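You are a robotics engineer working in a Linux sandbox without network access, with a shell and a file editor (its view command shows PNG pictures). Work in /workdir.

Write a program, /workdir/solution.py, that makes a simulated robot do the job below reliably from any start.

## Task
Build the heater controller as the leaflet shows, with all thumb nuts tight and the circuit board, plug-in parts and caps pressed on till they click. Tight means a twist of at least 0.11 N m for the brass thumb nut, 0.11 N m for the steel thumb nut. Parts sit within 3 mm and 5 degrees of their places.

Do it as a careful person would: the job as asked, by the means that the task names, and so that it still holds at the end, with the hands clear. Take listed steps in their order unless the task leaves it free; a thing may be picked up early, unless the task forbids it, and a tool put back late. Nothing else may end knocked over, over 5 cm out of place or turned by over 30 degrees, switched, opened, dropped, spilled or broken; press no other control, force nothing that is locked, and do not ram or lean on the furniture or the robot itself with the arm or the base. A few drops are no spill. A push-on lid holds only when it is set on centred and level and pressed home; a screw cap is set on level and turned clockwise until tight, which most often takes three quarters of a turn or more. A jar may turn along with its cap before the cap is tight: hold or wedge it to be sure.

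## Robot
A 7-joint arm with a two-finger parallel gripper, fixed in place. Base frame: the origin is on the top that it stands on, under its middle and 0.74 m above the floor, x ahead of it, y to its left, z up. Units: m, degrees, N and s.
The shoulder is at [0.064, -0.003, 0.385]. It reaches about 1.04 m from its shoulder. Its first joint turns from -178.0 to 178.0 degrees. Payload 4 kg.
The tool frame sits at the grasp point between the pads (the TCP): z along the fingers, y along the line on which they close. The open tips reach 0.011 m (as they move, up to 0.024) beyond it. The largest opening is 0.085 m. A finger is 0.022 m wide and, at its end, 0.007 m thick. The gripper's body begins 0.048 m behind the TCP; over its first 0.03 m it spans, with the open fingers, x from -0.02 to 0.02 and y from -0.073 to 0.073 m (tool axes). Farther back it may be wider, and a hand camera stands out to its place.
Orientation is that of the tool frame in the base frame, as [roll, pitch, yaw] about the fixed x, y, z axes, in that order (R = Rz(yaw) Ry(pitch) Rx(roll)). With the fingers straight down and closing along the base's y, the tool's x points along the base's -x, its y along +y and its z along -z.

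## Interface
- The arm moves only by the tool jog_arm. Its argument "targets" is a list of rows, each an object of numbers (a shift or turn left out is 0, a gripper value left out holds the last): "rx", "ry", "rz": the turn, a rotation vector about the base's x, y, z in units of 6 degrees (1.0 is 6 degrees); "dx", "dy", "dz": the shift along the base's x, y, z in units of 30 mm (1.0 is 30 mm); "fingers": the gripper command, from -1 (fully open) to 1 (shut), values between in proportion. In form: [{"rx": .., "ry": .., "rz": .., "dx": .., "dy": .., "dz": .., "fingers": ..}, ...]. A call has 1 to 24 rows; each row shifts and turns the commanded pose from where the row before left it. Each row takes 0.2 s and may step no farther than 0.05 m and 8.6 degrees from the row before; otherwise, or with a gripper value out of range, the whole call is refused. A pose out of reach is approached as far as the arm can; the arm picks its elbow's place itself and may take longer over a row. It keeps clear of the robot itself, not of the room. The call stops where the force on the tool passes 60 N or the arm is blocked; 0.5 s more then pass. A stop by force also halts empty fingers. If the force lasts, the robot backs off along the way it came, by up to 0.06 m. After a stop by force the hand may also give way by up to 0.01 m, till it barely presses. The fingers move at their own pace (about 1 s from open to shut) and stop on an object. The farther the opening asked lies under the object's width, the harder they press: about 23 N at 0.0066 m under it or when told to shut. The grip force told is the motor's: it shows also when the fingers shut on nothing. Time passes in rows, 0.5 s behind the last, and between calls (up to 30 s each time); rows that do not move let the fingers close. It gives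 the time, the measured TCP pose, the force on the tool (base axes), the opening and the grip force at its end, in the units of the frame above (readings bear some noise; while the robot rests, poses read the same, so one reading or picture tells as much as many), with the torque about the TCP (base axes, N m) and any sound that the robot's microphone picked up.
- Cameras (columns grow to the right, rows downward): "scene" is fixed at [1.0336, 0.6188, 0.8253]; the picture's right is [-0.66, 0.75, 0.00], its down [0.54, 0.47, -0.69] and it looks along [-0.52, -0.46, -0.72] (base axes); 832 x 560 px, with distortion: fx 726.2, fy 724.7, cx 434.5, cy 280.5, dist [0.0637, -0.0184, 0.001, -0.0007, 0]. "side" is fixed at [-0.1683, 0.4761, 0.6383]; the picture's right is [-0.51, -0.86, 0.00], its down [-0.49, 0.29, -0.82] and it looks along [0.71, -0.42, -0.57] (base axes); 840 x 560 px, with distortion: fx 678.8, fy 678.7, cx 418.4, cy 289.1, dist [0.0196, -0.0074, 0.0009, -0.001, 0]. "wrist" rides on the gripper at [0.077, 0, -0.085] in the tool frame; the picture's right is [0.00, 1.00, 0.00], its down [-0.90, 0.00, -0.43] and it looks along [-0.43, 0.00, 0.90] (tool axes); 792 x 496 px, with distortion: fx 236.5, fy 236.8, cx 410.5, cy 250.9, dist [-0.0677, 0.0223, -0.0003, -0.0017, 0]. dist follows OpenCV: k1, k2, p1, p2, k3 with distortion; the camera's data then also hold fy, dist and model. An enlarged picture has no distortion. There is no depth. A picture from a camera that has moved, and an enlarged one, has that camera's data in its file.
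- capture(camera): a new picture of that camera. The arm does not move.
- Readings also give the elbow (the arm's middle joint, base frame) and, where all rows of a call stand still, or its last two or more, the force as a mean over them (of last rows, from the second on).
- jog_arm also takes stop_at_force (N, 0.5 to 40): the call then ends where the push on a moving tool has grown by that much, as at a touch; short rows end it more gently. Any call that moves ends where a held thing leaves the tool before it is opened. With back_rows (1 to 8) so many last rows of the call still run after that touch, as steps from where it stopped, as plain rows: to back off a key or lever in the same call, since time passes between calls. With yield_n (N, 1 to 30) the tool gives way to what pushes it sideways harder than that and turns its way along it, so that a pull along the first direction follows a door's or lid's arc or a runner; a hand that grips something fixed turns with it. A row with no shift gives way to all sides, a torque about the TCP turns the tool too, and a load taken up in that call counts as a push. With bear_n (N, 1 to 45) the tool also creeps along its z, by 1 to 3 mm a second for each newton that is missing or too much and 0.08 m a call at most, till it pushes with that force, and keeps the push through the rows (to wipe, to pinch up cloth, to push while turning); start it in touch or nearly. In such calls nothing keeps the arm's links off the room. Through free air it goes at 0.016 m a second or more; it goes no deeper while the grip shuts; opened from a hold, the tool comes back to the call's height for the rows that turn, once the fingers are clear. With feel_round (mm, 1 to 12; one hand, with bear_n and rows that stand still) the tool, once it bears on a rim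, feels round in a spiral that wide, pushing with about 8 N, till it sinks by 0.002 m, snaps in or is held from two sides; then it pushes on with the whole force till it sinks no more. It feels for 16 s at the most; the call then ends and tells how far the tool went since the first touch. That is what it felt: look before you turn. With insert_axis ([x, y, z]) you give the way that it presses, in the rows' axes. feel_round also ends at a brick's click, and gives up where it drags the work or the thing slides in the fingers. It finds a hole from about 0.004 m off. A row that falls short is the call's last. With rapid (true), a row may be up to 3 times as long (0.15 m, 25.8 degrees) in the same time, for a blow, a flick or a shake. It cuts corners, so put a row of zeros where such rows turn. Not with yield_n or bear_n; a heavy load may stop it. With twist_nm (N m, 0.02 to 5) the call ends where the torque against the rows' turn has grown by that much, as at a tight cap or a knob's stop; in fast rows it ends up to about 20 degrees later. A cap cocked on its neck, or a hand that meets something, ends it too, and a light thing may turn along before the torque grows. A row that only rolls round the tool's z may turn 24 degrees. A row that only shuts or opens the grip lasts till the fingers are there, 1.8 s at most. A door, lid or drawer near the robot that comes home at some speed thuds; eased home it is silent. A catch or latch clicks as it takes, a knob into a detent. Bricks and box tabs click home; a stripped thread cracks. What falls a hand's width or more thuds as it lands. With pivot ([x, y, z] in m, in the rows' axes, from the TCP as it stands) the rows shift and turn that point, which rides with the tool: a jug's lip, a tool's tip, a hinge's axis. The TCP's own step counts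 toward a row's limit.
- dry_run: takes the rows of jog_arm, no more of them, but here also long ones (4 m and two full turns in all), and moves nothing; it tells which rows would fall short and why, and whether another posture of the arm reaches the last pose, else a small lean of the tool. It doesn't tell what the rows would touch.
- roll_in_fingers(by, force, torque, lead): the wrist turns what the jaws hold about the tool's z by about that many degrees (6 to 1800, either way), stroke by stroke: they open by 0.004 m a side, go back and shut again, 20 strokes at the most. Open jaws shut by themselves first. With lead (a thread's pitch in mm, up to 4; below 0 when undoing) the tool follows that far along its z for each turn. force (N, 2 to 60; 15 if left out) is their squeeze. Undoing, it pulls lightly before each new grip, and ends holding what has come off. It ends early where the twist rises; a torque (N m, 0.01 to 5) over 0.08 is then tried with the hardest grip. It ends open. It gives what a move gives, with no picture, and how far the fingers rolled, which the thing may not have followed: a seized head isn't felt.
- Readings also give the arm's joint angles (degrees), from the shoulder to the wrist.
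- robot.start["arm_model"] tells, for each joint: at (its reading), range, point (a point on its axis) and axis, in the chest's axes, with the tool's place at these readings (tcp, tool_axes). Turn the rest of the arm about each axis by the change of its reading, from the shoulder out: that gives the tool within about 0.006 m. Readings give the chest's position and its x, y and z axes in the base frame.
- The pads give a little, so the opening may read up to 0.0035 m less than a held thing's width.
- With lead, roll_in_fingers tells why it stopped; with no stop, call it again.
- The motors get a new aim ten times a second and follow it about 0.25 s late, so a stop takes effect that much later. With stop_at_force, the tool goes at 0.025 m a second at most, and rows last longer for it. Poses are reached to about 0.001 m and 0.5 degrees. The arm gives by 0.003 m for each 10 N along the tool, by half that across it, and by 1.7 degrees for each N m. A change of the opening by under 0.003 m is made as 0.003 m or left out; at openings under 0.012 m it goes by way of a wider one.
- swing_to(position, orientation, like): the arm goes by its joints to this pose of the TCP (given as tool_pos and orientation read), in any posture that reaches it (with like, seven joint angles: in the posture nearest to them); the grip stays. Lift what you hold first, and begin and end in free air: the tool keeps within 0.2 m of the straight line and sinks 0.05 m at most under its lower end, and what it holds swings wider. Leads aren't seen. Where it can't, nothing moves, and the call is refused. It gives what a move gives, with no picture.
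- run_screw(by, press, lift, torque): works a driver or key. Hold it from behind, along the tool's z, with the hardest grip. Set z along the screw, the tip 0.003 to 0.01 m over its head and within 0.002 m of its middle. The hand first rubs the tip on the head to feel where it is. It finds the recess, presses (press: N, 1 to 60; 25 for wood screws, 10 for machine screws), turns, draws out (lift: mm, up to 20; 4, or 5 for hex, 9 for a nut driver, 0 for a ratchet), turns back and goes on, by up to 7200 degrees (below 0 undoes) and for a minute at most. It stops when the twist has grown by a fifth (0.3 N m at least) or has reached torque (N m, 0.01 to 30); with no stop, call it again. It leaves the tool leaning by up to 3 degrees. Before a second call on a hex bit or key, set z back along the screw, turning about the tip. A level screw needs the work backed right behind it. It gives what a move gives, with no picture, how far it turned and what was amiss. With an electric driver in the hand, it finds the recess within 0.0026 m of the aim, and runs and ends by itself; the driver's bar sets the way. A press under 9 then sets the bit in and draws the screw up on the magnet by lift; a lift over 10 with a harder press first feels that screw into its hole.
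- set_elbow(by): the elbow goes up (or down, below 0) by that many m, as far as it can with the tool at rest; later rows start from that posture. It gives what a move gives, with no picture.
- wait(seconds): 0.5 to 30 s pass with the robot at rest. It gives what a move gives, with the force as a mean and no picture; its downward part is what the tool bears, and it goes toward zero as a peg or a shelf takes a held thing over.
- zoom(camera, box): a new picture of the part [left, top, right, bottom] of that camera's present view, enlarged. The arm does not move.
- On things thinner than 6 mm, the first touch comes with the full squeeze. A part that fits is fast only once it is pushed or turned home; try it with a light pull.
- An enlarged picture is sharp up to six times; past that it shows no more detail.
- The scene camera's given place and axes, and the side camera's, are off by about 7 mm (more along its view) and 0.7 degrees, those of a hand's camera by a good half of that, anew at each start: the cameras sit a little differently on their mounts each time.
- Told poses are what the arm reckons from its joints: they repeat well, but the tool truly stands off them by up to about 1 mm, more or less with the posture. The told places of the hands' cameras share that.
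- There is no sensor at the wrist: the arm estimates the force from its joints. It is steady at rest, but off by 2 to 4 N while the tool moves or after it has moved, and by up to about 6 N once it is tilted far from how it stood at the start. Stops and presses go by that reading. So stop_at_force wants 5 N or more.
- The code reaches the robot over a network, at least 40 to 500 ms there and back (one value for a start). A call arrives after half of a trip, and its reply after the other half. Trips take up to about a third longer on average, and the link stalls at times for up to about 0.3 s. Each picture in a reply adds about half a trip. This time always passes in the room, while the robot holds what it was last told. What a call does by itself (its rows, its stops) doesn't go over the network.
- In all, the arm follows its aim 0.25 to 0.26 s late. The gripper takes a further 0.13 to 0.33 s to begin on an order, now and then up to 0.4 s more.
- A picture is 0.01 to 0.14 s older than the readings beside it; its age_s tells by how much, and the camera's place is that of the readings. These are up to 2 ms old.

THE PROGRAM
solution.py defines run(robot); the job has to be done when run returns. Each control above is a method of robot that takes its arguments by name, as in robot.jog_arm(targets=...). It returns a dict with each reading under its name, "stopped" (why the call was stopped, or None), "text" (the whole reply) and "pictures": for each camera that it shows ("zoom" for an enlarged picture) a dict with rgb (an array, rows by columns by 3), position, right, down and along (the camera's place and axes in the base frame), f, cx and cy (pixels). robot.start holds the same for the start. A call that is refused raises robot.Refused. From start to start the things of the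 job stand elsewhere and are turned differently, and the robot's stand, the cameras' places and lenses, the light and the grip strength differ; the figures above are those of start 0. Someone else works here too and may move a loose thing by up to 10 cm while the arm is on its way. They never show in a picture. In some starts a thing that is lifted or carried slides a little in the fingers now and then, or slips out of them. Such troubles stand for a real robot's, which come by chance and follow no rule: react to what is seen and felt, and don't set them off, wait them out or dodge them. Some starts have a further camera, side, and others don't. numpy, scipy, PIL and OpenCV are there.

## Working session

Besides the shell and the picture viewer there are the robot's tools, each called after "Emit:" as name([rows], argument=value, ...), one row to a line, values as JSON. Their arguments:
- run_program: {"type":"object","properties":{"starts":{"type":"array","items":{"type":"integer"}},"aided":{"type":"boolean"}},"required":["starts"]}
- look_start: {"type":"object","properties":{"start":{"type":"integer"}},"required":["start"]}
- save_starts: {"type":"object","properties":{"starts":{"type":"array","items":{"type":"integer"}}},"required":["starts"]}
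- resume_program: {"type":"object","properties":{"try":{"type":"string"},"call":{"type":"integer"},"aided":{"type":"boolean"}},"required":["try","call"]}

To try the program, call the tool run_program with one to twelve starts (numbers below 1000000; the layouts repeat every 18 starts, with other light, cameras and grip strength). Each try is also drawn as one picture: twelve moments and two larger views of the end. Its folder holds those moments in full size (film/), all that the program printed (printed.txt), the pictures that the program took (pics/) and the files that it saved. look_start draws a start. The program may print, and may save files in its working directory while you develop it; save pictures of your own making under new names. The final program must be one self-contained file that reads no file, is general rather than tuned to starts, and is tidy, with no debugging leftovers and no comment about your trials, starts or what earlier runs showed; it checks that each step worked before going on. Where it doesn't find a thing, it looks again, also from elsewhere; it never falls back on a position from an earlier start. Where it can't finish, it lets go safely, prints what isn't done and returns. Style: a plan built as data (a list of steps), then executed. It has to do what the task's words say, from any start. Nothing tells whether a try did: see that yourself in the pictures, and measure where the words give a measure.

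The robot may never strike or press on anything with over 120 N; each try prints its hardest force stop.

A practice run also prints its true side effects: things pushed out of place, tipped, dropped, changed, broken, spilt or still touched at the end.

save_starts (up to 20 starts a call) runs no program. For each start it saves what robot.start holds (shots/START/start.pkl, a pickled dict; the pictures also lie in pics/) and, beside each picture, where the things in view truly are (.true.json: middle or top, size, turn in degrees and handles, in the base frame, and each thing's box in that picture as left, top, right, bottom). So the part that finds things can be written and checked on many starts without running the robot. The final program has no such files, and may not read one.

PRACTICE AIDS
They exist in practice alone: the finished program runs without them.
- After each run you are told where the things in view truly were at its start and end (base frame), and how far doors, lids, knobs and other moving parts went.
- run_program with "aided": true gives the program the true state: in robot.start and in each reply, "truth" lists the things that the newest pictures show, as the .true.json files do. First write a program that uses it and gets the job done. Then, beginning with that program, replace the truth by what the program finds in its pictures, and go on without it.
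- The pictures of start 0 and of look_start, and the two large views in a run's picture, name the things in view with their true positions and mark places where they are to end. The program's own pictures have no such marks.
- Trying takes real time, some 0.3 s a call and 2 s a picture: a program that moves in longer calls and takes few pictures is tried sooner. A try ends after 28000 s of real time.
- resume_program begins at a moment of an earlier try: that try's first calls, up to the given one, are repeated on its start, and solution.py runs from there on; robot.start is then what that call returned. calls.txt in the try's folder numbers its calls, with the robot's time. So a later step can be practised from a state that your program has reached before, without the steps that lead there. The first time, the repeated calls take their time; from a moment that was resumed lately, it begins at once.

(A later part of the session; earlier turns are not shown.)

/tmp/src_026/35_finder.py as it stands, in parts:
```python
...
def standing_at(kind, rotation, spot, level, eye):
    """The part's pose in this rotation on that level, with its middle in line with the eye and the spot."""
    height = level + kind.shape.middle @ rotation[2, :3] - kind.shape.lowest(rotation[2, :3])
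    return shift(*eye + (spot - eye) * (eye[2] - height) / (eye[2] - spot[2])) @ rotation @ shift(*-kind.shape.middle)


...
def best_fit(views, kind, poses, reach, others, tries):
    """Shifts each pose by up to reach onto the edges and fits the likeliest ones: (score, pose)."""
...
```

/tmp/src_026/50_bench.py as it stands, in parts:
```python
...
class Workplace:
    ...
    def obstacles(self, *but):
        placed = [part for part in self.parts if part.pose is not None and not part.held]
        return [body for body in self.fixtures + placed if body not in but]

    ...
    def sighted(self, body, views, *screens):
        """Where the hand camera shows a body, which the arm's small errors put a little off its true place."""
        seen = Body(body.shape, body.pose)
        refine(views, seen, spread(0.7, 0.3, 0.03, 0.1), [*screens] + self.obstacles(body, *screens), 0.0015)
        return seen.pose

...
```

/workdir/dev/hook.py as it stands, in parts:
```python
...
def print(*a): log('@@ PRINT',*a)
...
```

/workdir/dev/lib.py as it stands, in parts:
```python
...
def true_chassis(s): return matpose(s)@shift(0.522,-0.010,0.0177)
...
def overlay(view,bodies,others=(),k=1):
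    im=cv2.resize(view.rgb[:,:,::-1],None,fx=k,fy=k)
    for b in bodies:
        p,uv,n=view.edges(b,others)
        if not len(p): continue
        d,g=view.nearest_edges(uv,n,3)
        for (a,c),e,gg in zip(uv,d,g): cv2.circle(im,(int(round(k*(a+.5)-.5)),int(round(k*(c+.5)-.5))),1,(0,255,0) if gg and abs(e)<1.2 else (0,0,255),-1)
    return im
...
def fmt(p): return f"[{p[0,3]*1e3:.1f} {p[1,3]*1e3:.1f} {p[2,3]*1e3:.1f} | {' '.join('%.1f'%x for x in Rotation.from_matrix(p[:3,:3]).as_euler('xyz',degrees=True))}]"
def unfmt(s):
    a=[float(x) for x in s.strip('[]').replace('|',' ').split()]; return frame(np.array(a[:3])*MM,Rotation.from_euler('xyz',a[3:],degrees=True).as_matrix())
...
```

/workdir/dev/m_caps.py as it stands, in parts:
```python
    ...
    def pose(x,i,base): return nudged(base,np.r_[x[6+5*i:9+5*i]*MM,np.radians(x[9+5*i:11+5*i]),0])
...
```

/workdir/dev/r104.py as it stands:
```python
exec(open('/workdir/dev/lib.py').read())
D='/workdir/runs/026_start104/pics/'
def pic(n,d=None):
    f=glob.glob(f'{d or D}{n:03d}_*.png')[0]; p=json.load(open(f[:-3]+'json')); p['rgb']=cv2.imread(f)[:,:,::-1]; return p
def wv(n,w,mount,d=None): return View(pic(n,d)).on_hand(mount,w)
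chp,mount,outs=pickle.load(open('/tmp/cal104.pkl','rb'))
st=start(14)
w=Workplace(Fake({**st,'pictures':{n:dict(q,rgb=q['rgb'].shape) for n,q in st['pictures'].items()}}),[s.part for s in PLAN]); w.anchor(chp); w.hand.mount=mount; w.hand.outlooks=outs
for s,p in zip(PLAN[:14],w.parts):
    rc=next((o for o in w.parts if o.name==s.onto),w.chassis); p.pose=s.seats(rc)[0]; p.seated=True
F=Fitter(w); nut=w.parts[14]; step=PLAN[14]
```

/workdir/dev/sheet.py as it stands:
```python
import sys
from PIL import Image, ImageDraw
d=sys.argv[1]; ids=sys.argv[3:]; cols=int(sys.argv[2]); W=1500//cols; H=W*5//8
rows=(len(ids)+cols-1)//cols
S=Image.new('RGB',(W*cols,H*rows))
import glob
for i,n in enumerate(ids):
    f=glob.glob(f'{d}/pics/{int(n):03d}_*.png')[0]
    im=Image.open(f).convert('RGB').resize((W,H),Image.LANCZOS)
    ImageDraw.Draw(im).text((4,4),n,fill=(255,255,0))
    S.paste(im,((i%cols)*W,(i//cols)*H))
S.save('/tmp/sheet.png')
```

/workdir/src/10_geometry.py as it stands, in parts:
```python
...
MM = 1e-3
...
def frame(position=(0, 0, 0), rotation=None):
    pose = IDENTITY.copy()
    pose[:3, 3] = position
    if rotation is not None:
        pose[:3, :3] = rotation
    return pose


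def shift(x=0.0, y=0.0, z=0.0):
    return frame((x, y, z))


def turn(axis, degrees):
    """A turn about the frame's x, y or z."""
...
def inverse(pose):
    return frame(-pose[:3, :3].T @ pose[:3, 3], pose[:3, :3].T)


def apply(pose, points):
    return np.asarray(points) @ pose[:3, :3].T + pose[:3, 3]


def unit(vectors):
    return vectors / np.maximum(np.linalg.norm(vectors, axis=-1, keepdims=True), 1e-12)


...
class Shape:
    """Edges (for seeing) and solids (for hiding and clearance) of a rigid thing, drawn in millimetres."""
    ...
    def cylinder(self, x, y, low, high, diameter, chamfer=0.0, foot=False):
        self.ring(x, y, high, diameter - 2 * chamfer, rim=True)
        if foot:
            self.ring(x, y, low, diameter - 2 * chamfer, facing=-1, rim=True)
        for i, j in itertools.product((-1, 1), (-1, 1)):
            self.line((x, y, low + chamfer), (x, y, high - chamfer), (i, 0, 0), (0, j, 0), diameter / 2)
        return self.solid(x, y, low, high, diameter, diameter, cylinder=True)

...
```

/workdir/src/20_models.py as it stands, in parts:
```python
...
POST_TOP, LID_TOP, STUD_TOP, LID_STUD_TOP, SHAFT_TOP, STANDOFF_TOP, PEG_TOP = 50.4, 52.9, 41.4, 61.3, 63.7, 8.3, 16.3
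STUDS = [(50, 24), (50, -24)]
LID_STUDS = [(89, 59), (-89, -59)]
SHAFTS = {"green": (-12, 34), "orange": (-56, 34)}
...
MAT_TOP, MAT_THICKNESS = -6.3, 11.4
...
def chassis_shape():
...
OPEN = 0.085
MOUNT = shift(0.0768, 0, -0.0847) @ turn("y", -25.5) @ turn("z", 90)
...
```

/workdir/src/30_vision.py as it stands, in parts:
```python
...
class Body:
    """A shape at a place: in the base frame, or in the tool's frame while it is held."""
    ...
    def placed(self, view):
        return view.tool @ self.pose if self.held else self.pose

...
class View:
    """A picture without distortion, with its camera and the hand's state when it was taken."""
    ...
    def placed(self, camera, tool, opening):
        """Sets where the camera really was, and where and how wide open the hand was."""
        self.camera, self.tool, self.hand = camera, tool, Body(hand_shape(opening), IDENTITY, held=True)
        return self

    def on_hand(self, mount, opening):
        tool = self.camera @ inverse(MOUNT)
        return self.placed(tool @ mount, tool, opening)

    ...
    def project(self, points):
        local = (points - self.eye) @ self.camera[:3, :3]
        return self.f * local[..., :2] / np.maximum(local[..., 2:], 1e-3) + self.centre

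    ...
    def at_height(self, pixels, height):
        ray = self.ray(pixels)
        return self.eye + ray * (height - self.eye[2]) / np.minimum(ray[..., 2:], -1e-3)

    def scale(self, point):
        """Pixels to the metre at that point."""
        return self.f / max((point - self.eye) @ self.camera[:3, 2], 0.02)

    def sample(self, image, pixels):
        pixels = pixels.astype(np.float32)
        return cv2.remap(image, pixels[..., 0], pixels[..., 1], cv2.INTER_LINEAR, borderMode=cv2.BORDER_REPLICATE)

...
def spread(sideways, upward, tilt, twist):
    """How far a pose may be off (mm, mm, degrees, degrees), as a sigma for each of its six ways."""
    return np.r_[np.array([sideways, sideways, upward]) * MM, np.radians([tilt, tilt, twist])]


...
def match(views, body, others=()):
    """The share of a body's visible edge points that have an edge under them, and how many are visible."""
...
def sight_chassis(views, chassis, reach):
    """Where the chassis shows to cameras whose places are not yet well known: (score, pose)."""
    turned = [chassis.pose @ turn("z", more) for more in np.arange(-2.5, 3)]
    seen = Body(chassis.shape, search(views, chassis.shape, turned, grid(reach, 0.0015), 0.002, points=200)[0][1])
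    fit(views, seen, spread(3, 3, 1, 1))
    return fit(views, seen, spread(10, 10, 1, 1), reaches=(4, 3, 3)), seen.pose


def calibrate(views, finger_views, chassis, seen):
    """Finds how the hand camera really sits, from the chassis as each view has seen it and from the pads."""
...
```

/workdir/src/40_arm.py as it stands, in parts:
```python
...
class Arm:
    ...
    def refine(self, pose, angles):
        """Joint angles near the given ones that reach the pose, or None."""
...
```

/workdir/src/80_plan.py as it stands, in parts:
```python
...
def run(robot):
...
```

View /tmp/sheet.png

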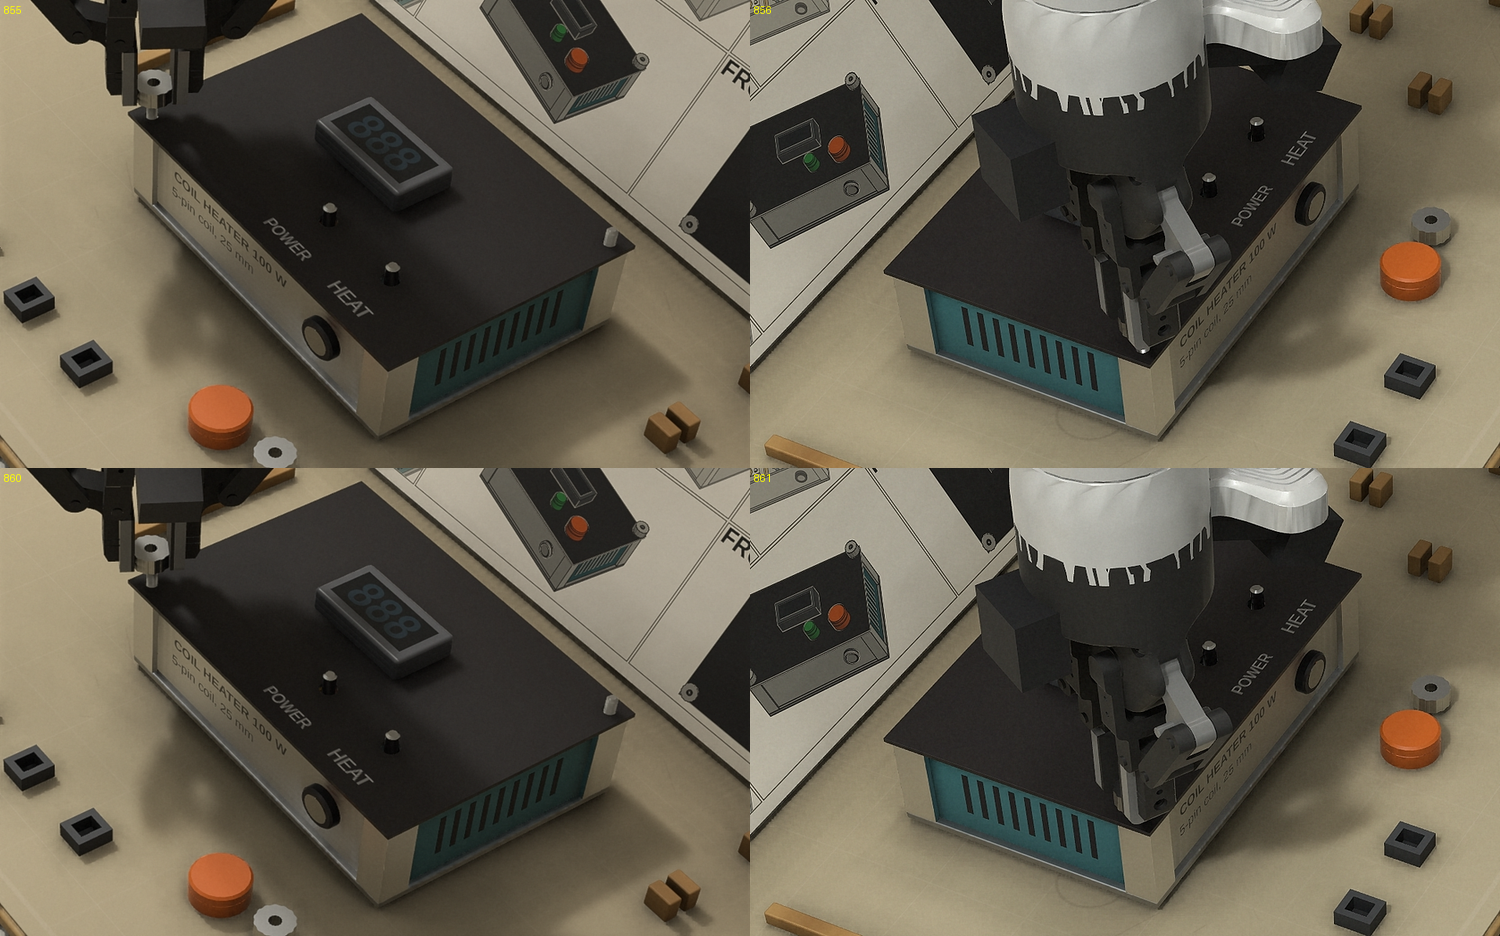

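```bash
cd /workdir; export OMP_NUM_THREADS=1 OPENBLAS_NUM_THREADS=1; cat > /tmp/a.py <<'E'
exec(open('/workdir/dev/r104.py').read())
W=0.0165; firm=np.r_[np.array([1.0, 0.2, 0.3]) * MM, np.radians([0.5, 2.0, 0.5])]
for n in (849,854,859,864):
    v=wv(n+3,W,mount); ov=[View(pic(n+1+k)).placed(outs[c],v.tool,W) for k,c in enumerate(('scene','side'))]
    p0=shift(-0.0006,0,0.0289)@turn('x',180); sight=unit(apply(p0,nut.shape.middle)-mount[:3,3]); out=''
    for d in np.arange(-8,6.1,1):
        b=Body(nut.shape,shift(*d*MM*sight)@p0,held=True); s=refine([v]+ov,b,firm/2,[],0.001)
        out+=f' {(b.pose[:3,3]-p0[:3,3])@sight*1e3:.1f}:{s:.2f}({match([v],b)[0]:.2f},{match(ov,b)[0]:.2f})'
    print(n,match(ov,b)[1],match([v],b)[1],out)
E
python3 /tmp/a.py; python3 dev/sheet.py runs/026_start104 2 900 903 908 913
```

```text
849 94 67  -8.3:0.19(0.32,0.03) -7.3:0.21(0.38,0.03) -6.3:0.26(0.43,0.06) -5.2:0.29(0.49,0.06) -4.2:0.34(0.54,0.12) -3.2:0.42(0.57,0.23) -2.0:0.46(0.60,0.29) -0.9:0.60(0.70,0.46) 0.1:0.76(0.78,0.68) 0.9:0.79(0.81,0.71) 1.8:0.67(0.77,0.54) 2.8:0.62(0.73,0.49) 3.9:0.46(0.59,0.33) 4.9:0.33(0.49,0.19) 6.0:0.26(0.41,0.13)
854 93 67  -8.3:0.21(0.31,0.08) -7.3:0.27(0.44,0.07) -6.3:0.25(0.44,0.03) -5.3:0.29(0.51,0.03) -4.3:0.30(0.55,0.03) -3.2:0.31(0.58,0.03) -2.1:0.34(0.63,0.06) -0.9:0.44(0.74,0.16) 0.1:0.60(0.79,0.40) 0.8:0.64(0.75,0.49) 1.9:0.67(0.73,0.57) 2.9:0.66(0.68,0.58) 4.0:0.59(0.60,0.54) 4.9:0.57(0.53,0.56) 6.0:0.46(0.44,0.45)
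859 96 67  -8.4:0.21(0.36,0.03) -7.4:0.24(0.42,0.04) -6.3:0.26(0.43,0.06) -5.3:0.30(0.48,0.09) -4.2:0.36(0.51,0.17) -3.1:0.39(0.59,0.17) -2.1:0.47(0.62,0.30) -0.9:0.54(0.70,0.36) 0.0:0.69(0.77,0.57) 0.9:0.72(0.77,0.62) 1.8:0.66(0.75,0.53) 2.8:0.62(0.71,0.51) 4.0:0.56(0.60,0.48) 4.9:0.51(0.53,0.45) 6.1:0.39(0.45,0.32)
864 96 67  -8.3:0.17(0.32,0.00) -7.3:0.24(0.44,0.01) -6.3:0.26(0.47,0.01) -5.3:0.30(0.54,0.03) -4.3:0.32(0.58,0.05) -3.2:0.36(0.62,0.10) -2.0:0.41(0.68,0.15) -0.9:0.47(0.74,0.22) 0.0:0.62(0.78,0.44) 0.8:0.63(0.75,0.48) 1.9:0.63(0.75,0.48) 2.9:0.66(0.74,0.56) 4.0:0.64(0.66,0.57) 4.8:0.60(0.55,0.59) 6.1:0.54(0.41,0.59)
```

View /tmp/sheet.png

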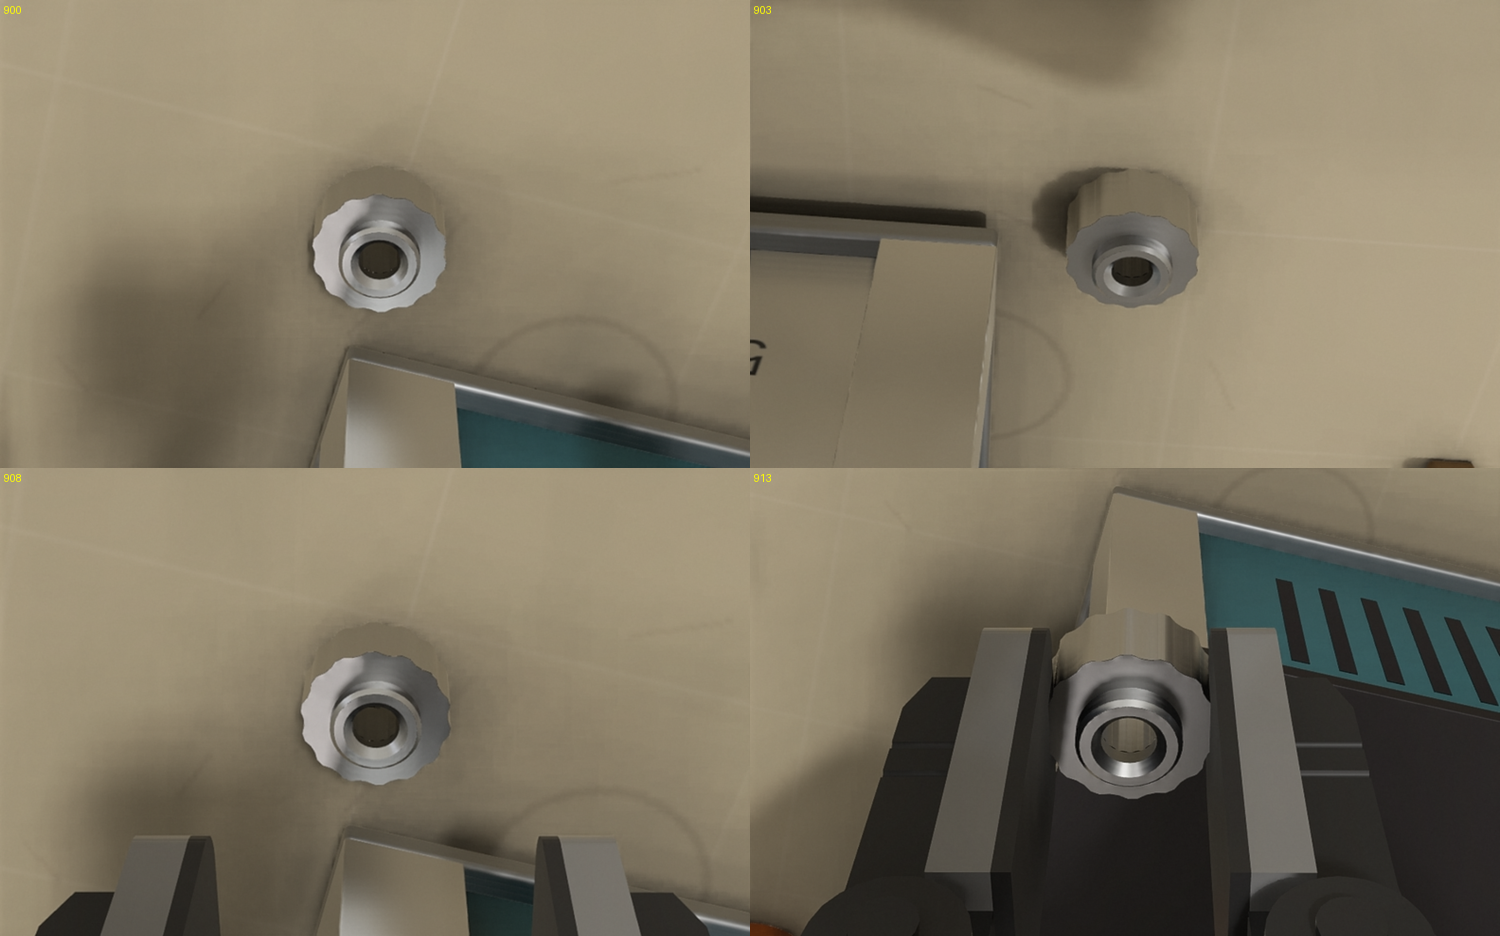

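```bash
cd /workdir; export OMP_NUM_THREADS=1 OPENBLAS_NUM_THREADS=1; cat > /tmp/a.py <<'E'
exec(open('/workdir/dev/r104.py').read())
W=0.0165
v=wv(857,W,mount); p0=shift(-0.0006,0,0.0289)@turn('x',180); m=apply(v.tool@p0,nut.shape.middle)
for c in outs: print(c,np.round(unit(m-outs[c][:3,3])@v.tool[:3,:3],2),np.linalg.norm(m-outs[c][:3,3]))
print('sight',np.round(unit(m-v.eye)@v.tool[:3,:3],2))
# sensitivity of sighted to start
rng=np.random.default_rng(0); nut.pose=p0; nut.held=True
views=[wv(n,W,mount) for n in (849,854,859,864,869)]
c0=w.chassis.pose
for k in (1,2,3,5):
  out=''
  for t in range(8):
    e=shift(*rng.normal(0,0.0006,2))@c0@turn('z',rng.normal(0,0.15))
    seen=w.sighted(Body(w.chassis.shape,e),views[:k],nut,w.chassis)
    s=(inverse(chp)@seen@shift(.089,.059,.0529))[:3,3]*1e3; out+=f' {s[0]:.1f},{s[1]:.1f}'
  print(k,out)
# orientation
views=[wv(n,OPEN,mount) for n in (900,903)]; nut.held=False; nut.pose=None; others=w.obstacles()
spot=views[0].at_height(np.array([400,260]),w.level+0.006)
for rest in (('x',0),('x',180)):
    s,p=best_fit(views,nut.kind,[standing_at(nut.kind,turn(*rest),spot,w.level,views[0].eye)],0.01,others,1); print(rest,s,fmt(inverse(chp)@p),match(views,Body(nut.shape,p),others))
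    cv2.imwrite(f'/tmp/o{rest[1]}.png',np.hstack([overlay(x,[Body(nut.shape,p)],others,3)[500:1100,850:1550] for x in views]))
cv2.imwrite('/tmp/sheet.png',np.vstack([cv2.imread(f'/tmp/o{n}.png') for n in (0,180)]))
E
python3 /tmp/a.py
```

```text
scene [-0.73 -0.05  0.69] 1.0139705192234112
side [ 0.29 -0.62  0.73] 1.2812887874766954
sight [-0.6  -0.02  0.8 ]
1  88.7,59.0 90.1,58.5 88.7,59.0 89.9,58.0 88.8,58.9 89.9,58.0 88.6,59.0 90.1,58.5
2  89.9,58.6 89.9,58.0 88.9,58.8 88.9,58.9 88.8,59.0 90.0,58.5 88.9,58.9 88.0,59.5
3  88.3,59.4 88.9,59.0 88.9,59.0 89.9,58.7 88.9,59.0 88.9,59.0 88.3,59.4 89.8,58.0
5  89.0,59.0 89.9,58.0 88.0,59.6 90.0,57.9 89.0,59.0 89.0,59.0 88.1,59.5 89.0,59.0
('x', 0) 0.8325123152709359 [114.2 65.4 -8.5 | -0.6 -0.7 44.9] (np.float64(0.8325123152709359), 195)
('x', 180) 0.8426966292134831 [114.0 65.3 6.1 | 179.8 -1.1 45.3] (np.float64(0.8426966292134831), 259)
```

View /tmp/sheet.png

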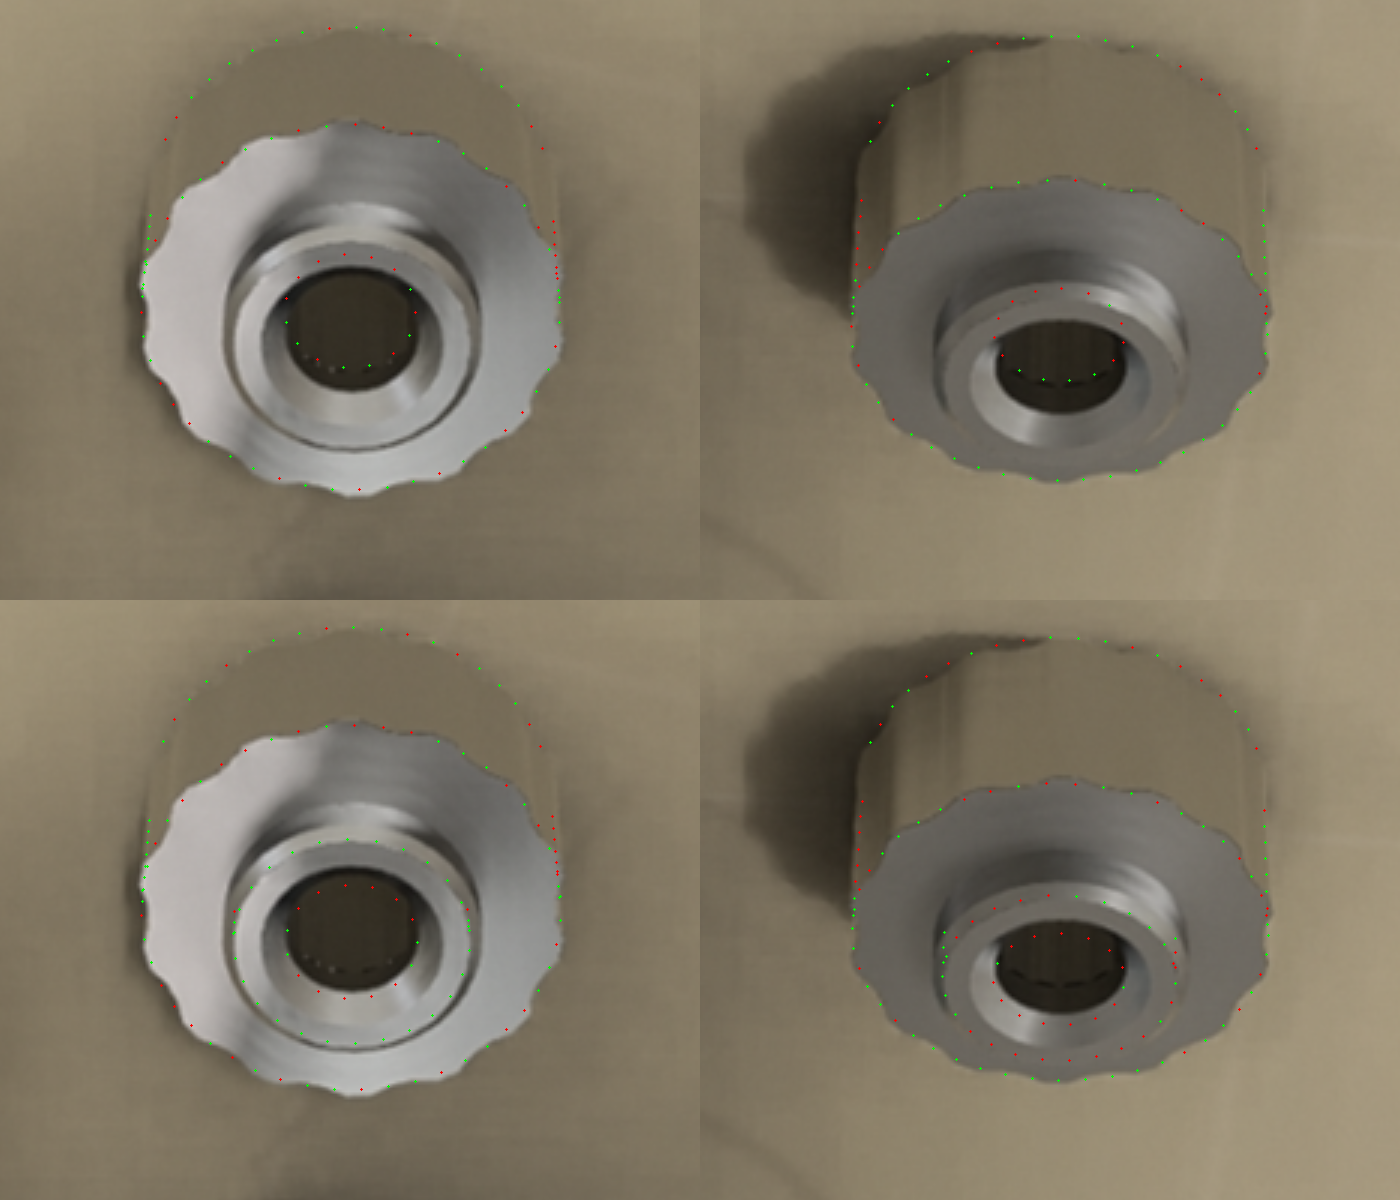

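```bash
cd /workdir; export OMP_NUM_THREADS=1 OPENBLAS_NUM_THREADS=1; sed -n 1,58p src/20_models.py; cat > /tmp/a.py <<'E'
exec(open('/workdir/dev/r104.py').read())
def scan(views,pose,zs,ds,others=()):
    out=np.zeros((len(zs),len(ds))); a=np.arange(72)*np.pi/36; o=np.column_stack([np.cos(a),np.sin(a),0*a])
    for v in views:
        gx,gy=(cv2.Sobel(v.image,cv2.CV_32F,*k,scale=1/8) for k in((1,0),(0,1)))
        for i,z in enumerate(zs):
            for j,d in enumerate(ds):
                P=apply(pose,(o*d/2+(0,0,z))*MM); p=v.project(P); t=unit(np.roll(p,-1,0)-np.roll(p,1,0)); n=t[:,::-1]*(-1,1)
                g=v.sample(gx,p[None])[0]*n[:,:1]+v.sample(gy,p[None])[0]*n[:,1:]
                out[i,j]+=np.mean(np.minimum(np.linalg.norm(g,axis=1),8))/len(views)
    return out
def peaks(out,zs,ds,k=8):
    from scipy.ndimage import maximum_filter
    m=(out==maximum_filter(out,5)); L=sorted(zip(out[m],*np.nonzero(m)),reverse=True)[:k]
    print(' | '.join(f'z{zs[i]:.1f} d{ds[j]:.1f} {s:.1f}' for s,i,j in L))
views=[wv(n,OPEN,mount) for n in (900,903)]+[wv(908,0.03,mount)]
b=Body(Shape(0.6).cylinder(0,0,2.6,12,18.0,foot=True),chp@unfmt('[114.0 65.3 6.1 | 180 0 45.3]'))
print(refine(views,b,spread(1,1,0.01,1),[],0.001),fmt(inverse(chp)@b.pose),'mat',MAT_TOP)
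zs=np.arange(-1.5,4,0.1); ds=np.arange(4.5,12,0.1); peaks(scan(views,b.pose,zs,ds),zs,ds)
zs=np.arange(1,13.5,0.1); ds=np.arange(17,19,0.1); peaks(scan(views,b.pose,zs,ds),zs,ds,4)
print('stud'); views=[wv(n,OPEN,mount) for n in (877,879,886)]+[wv(n,0.0165,mount) for n in (849,852,916,919)]
zs=np.arange(58,64,0.1); ds=np.arange(1.5,6,0.1)
for v in views: peaks(scan([v],chp@shift(.089,.059,0),zs,ds),zs,ds,4)
S=[]
for v in views:
    c=v.project(apply(chp,[.089,.059,.058])); r=int(9*MM*v.scale(apply(chp,[.089,.059,.058])))
    im=overlay(v,[w.chassis],w.obstacles(w.chassis),4); x,y=(c*4).astype(int); im=np.pad(im,((400,400),(400,400),(0,0)))[y+400-4*r:y+400+4*r,x+400-4*r:x+400+4*r]; S.append(cv2.resize(im,(380,380),interpolation=cv2.INTER_AREA))
S.append(S[0]*0); cv2.imwrite('/tmp/sheet.png',np.vstack([np.hstack(S[:4]),np.hstack(S[4:])]))
E
python3 /tmp/a.py
```

```text
# ----------------------------------------------------------------------------------------- the kit
# A part's frame has its origin under its middle and z up, as the part sits in the finished controller.
# The chassis' frame lies on its plate: x towards the relay's end, y towards the front.

POST_TOP, LID_TOP, STUD_TOP, LID_STUD_TOP, SHAFT_TOP, STANDOFF_TOP, PEG_TOP = 50.4, 52.9, 41.4, 61.3, 63.7, 8.3, 16.3
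STUDS = [(50, 24), (50, -24)]
LID_STUDS = [(89, 59), (-89, -59)]
SHAFTS = {"green": (-12, 34), "orange": (-56, 34)}
BOARD_MIDDLE = (-30, -20)
BOARD_HOLES = [(-37, -22), (-37, 22), (37, 22)]
SOCKETS = {"red": 31.5, "blue": 10.5, "yellow": -10.5, "purple": -31.5}
PANEL_HEIGHT, PANEL_THICKNESS, LONG_PANEL, SHORT_PANEL = 49.5, 2.85, 166.8, 106.5
MAT_TOP, MAT_THICKNESS = -6.3, 11.4
MAT_LOW, MAT_HIGH = (-359, -312), (360, 200)
TABLE_LOW, TABLE_HIGH = (-830, -560), (428, 225)


def chassis_shape():
    shape = Shape(3.0).patch(0, 0, 0, 189, 128.6).solid(0, 0, MAT_TOP, 0, 190, 130)
    profile = [(0, 0), (15.83, 0), (15.83, 2.97), (10.9, 2.97), (10.9, 6.81), (15.83, 6.81), (15.83, 15.83),
               (6.81, 15.83), (6.81, 10.9), (2.97, 10.9), (2.97, 15.83), (0, 15.83)]
    for i, j in itertools.product((-1, 1), (-1, 1)):
        top = [np.array([i * (94.93 - u), j * (64.93 - v), POST_TOP]) for u, v in profile]
        walls = [unit(np.cross(b - a, UP)) * i * j for a, b in zip(top, top[1:] + top[:1])]
        for k, corner in enumerate(top):
            shape.line(corner, top[(k + 1) % len(top)], UP, walls[k])
            if k not in (3, 4, 8, 9):
                shape.line(corner - POST_TOP * UP, corner, walls[k], walls[k - 1])
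        shape.solid(i * 87, j * 57, 0, POST_TOP, 15.9, 15.9)
        shape.cylinder(BOARD_MIDDLE[0] + 37 * i, BOARD_MIDDLE[1] + 22 * j, 0, STANDOFF_TOP, 9)
    for x, y in BOARD_HOLES:
        shape.solid(BOARD_MIDDLE[0] + x, BOARD_MIDDLE[1] + y, STANDOFF_TOP, PEG_TOP, 4, 4, cylinder=True)
    for x, y in SHAFTS.values():
        shape.box(x, y, 0, 26.7, 17.87, 17.87, rounding=1.05, foot=False)
    shape.pitch = 1.5
    for x, y in STUDS:
        shape.cylinder(x, y, 0, STUD_TOP, 4.46, chamfer=0.86)
    for x, y in SHAFTS.values():
        shape.cylinder(x, y, 26.7, SHAFT_TOP, 5.94, chamfer=1.0)
    shape.pitch = 0.8
    for x, y in LID_STUDS:
        shape.cylinder(x, y, POST_TOP, LID_STUD_TOP, 4.46, chamfer=0.86)
    return shape


def heat_sink_shape():
    shape = Shape(2.0).box(0, 0, 0, 12, 47.7, 79.7, foot=False)
    for k in (-1, 1):
        shape.ring(0, 24 * k, 12, 6.3).line((-20, 39.85 * k, 8), (20, 39.85 * k, 8), (0, k, 0))
        shape.line((23.85 * k, -39.85, 0), (23.85 * k, 39.85, 0), (k, 0, 0))
    return shape


def relay_shape():
    shape = Shape(2.0).box(0, 0, 0, 20.2, 42.8, 59.8).patch(0, 0, 20.2, 35.9, 25.9)
    for k in (-1, 1):
0.8849206349206349 [114.1 65.4 6.1 | 180.0 -0.0 45.0] mat -6.3
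z0.6 d5.7 7.9 | z1.4 d6.3 7.3 | z-0.4 d7.8 7.0 | z0.0 d11.1 6.6 | z-0.4 d9.9 6.6 | z-0.8 d10.4 6.4 | z3.0 d6.3 6.3 | z0.4 d10.5 6.3
z2.5 d17.9 6.7 | z11.9 d18.1 3.6 | z10.8 d18.9 3.5 | z12.9 d17.1 3.3
stud
z60.1 d5.2 6.8 | z62.9 d3.6 6.7 | z62.8 d2.9 6.7 | z61.2 d4.2 6.6
z63.9 d3.4 8.0 | z63.9 d3.3 8.0 | z63.9 d3.2 8.0 | z63.9 d3.1 8.0
z63.9 d3.2 8.0 | z63.9 d3.1 8.0 | z63.9 d3.0 8.0 | z63.9 d2.9 8.0
z63.9 d3.5 8.0 | z63.9 d3.4 8.0 | z63.9 d3.3 8.0 | z63.9 d3.2 8.0
z63.9 d3.4 8.0 | z63.9 d3.3 8.0 | z63.9 d3.2 8.0 | z63.9 d3.1 8.0
z63.4 d3.4 8.0 | z63.4 d3.3 8.0 | z63.3 d3.5 8.0 | z63.3 d3.4 8.0
z63.1 d3.2 8.0 | z63.0 d3.1 8.0 | z62.9 d3.0 8.0 | z60.3 d5.4 6.7
```

View /tmp/sheet.png

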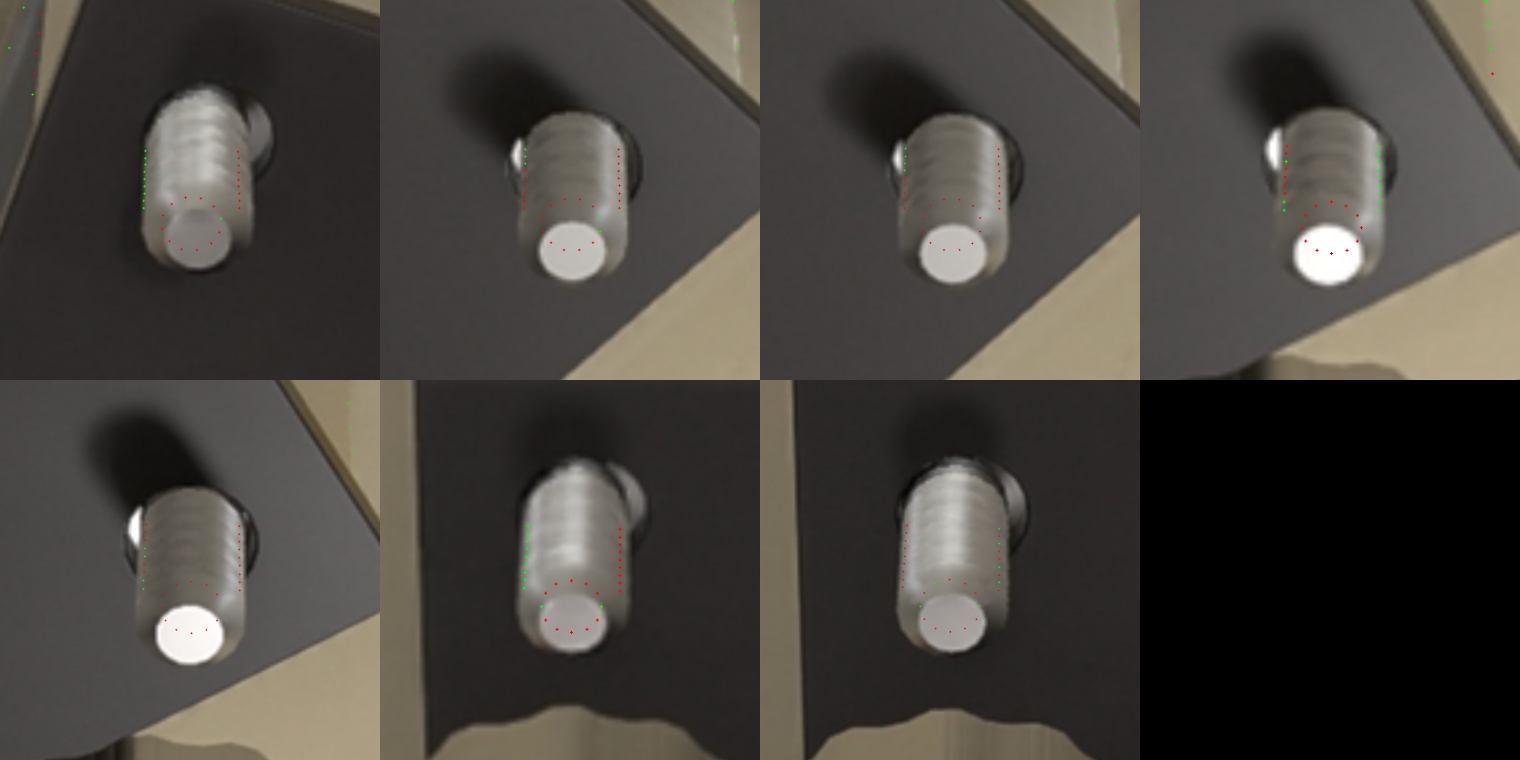

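```bash
cd /workdir; export OMP_NUM_THREADS=1 OPENBLAS_NUM_THREADS=1; cat > dev/fin.py <<'E'
exec(open('/workdir/dev/lib.py').read())
def pics(run):
    out={}
    for f in glob.glob(f'/workdir/runs/{run}/pics/*.json'):
        n=int(os.path.basename(f).split('_')[0])
        if n: out[n]=(f,json.load(open(f)))
    return dict(sorted(out.items()))
def load(e): return dict(e[1],rgb=cv2.imread(e[0][:-4]+'png')[:,:,::-1])
def wrists(run):
    fixed=[json.load(open(f))['position'] for f in glob.glob(f'/workdir/runs/{run}/pics/000_s*.json')]
    return {n:e for n,e in pics(run).items() if e[1]['position'] not in fixed}
def cal(run):
    f=f'/tmp/cal_{run}.pkl'; W=list(wrists(run).values())
    views=[View(load(e)).on_hand(MOUNT,0.06) for e in W[:5]]; pads=[View(load(W[5])).on_hand(MOUNT,0.06)]
    if not os.path.exists(f):
        ch=Body(chassis_shape(),true_chassis(int(run.split('start')[1])%18))
        m=calibrate(views,pads,ch,[sight_chassis([v],ch,0.021)[1] for v in views]); pickle.dump((ch.pose,m),open(f,'wb'))
    ch,m=pickle.load(open(f,'rb'))
    for v in views: v.camera=v.tool@m
    return ch,m,views
def scan(views,pose,zs,ds,cap=25):
    out=np.zeros((len(zs),len(ds))); a=np.arange(48)*np.pi/24; o=np.column_stack([np.cos(a),np.sin(a),0*a])
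    for v in views:
        gx,gy=(cv2.Sobel(v.image,cv2.CV_32F,*k,scale=1/8) for k in((1,0),(0,1)))
        for i,z in enumerate(zs):
            P=apply(pose,(o[None]*ds[:,None,None]/2+(0,0,z)).reshape(-1,3)*MM); p=v.project(P).reshape(len(ds),-1,2); t=unit(np.roll(p,-1,1)-np.roll(p,1,1)); n=t[...,::-1]*(-1,1)
            g=v.sample(gx,p)*n[...,:1]+v.sample(gy,p)*n[...,1:]
            out[i]+=np.mean(np.sqrt(np.minimum(np.linalg.norm(g,axis=2),cap)),1)/len(views)
    return out
def peaks(out,zs,ds,k=8):
    from scipy.ndimage import maximum_filter
    m=(out==maximum_filter(out,5)); L=sorted(zip(out[m],*np.nonzero(m)),reverse=True)[:k]
    return ' | '.join(f'z{zs[i]:.1f} d{ds[j]:.1f} {s:.1f}' for s,i,j in L)
E
cat > /tmp/a.py <<'E'
exec(open('/workdir/dev/fin.py').read())
for s in sys.argv[1:]:
    ch,m,views=cal(f'026_start{s}'); out=s
    ds=np.arange(2,6.5,0.1)
    for (x,y),top in [(p,LID_STUD_TOP) for p in LID_STUDS]+[(p,STUD_TOP) for p in STUDS]+[(p,SHAFT_TOP) for p in SHAFTS.values()]:
        zs=np.arange(top-3,top+4,0.1); out+='  '+peaks(scan(views,ch@shift(x*MM,y*MM),zs,ds),zs,ds,1)+';'
    print(out,flush=True)
E
python3 /tmp/a.py 100 101 102 103 > /tmp/o1.txt & python3 /tmp/a.py 104 105 106 107 > /tmp/o2.txt; wait; cat /tmp/o1.txt /tmp/o2.txt
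```

```text
100  z62.9 d2.5 5.0;  z63.1 d3.4 3.9;  z41.4 d2.2 4.8;  z41.7 d2.0 4.3;  z62.2 d3.9 4.7;  z62.2 d4.2 4.7;
101  z62.6 d2.5 4.2;  z63.1 d3.5 3.1;  z40.8 d2.6 4.9;  z40.8 d2.4 4.0;  z62.9 d3.8 4.8;  z63.2 d3.8 4.5;
102  z62.1 d3.1 4.2;  z58.3 d2.2 4.0;  z40.5 d2.6 5.0;  z41.4 d2.3 4.5;  z62.0 d4.1 4.8;  z62.3 d4.1 4.8;
103  z62.0 d2.3 4.8;  z58.3 d2.6 3.2;  z39.5 d2.4 4.8;  z41.5 d2.1 4.1;  z61.7 d4.4 4.6;  z62.3 d4.2 4.6;
104  z62.6 d2.6 4.7;  z58.3 d2.4 4.0;  z40.9 d2.3 4.7;  z41.0 d2.4 4.8;  z61.5 d4.3 4.5;  z62.0 d4.4 4.6;
105  z63.0 d2.2 5.0;  z58.3 d2.6 3.5;  z41.5 d2.3 4.9;  z40.8 d2.6 4.4;  z61.8 d4.0 4.7;  z62.6 d4.4 4.8;
106  z62.8 d2.5 4.9;  z58.3 d2.3 3.5;  z41.4 d2.2 4.7;  z41.0 d2.2 4.2;  z62.1 d4.6 4.4;  z62.3 d4.4 4.5;
107  z62.6 d2.6 4.2;  z58.6 d2.0 3.5;  z41.0 d2.9 4.1;  z41.4 d2.7 4.4;  z62.2 d4.7 4.3;  z62.3 d4.4 4.3;
```

```bash
cd /workdir; export OMP_NUM_THREADS=1 OPENBLAS_NUM_THREADS=1; cat > /tmp/a.py <<'E'
exec(open('/workdir/dev/fin.py').read())
R={}; T=[]
for s in sys.argv[1:]:
    run=f'026_start{s}'; ch,m,_=cal(run); W=wrists(run)
    for name,(x,y),top in [('lid%d'%i,p,LID_STUD_TOP) for i,p in enumerate(LID_STUDS)]+[('brass%d'%i,p,STUD_TOP) for i,p in enumerate(STUDS)]+[('shaft'+i,p,SHAFT_TOP) for i,p in SHAFTS.items()]:
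        P=ch@shift(x*MM,y*MM); got=0
        for n,e in W.items():
            j=e[1]; cam=frame(j['position'],Rotation.from_matrix(np.column_stack([j['right'],j['down'],j['along']])).as_matrix()); tool=cam@inverse(MOUNT); rel=apply(inverse(P),tool[:3,3])*1e3
            if np.hypot(*rel[:2])<4 and 42<rel[2]-top<62 and j['f']>600 and got<1:
                v=View(load(e)).on_hand(m,0.0165); zs=np.arange(top-3,top+4,0.1); ds=np.arange(2,5,0.1)
                sc=scan([v],P,zs,ds); i,k=np.unravel_index(sc.argmax(),sc.shape); got+=1
                R.setdefault(name,[]).append(f'{zs[i]:.1f}/{ds[k]:.1f}')
                c=v.project(apply(P,[0,0,(top-3)*MM])); r=int(8*MM*v.scale(apply(P,[0,0,top*MM])))
                im=overlay(v,[Body(chassis_shape(),ch)],[],4); a,b=(c*4).astype(int); im=np.pad(im,((600,600),(600,600),(0,0)))[b+600-4*r:b+600+4*r,a+600-4*r:a+600+4*r]
                cv2.imwrite(f'/tmp/st_{name}_{s}.png',cv2.resize(im,(250,250),interpolation=cv2.INTER_AREA))
for k,v in R.items(): print(k,*v)
E
python3 /tmp/a.py 100 101 102 103 105 106 107; python3 - <<'E'
import cv2,numpy as np,os
rows=[np.hstack([cv2.imread(f'/tmp/st_{n}_{s}.png') if os.path.exists(f'/tmp/st_{n}_{s}.png') else np.zeros((250,250,3),np.uint8) for n in('lid0','lid1','brass0','brass1','shaftgreen','shaftorange')]) for s in (100,102,103,105,106)]
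cv2.imwrite('/tmp/sheet.png',np.vstack(rows))
E
```

```text
lid0 63.9/3.7 63.5/3.6 63.7/3.0 60.8/2.9 64.1/3.0 63.3/2.0 61.0/3.7
lid1 63.8/3.8 62.1/3.1 61.7/4.4 62.9/4.5 65.0/3.3 63.4/3.7 62.1/3.3
brass0 42.1/3.0 41.1/4.6 42.0/2.8 41.3/3.0 42.2/3.1 40.8/4.8 42.2/3.1
brass1 40.8/4.8 40.6/4.9 42.2/3.7 43.6/3.0 42.3/3.0 42.4/3.3 42.7/3.2
shaftgreen 66.1/4.1 67.0/4.9 64.9/4.0 64.1/4.9 64.2/4.9 60.7/2.1
shaftorange 61.5/4.6 63.2/2.1 62.0/2.4 60.7/2.7 61.1/2.0 60.7/4.9 60.7/3.0
```

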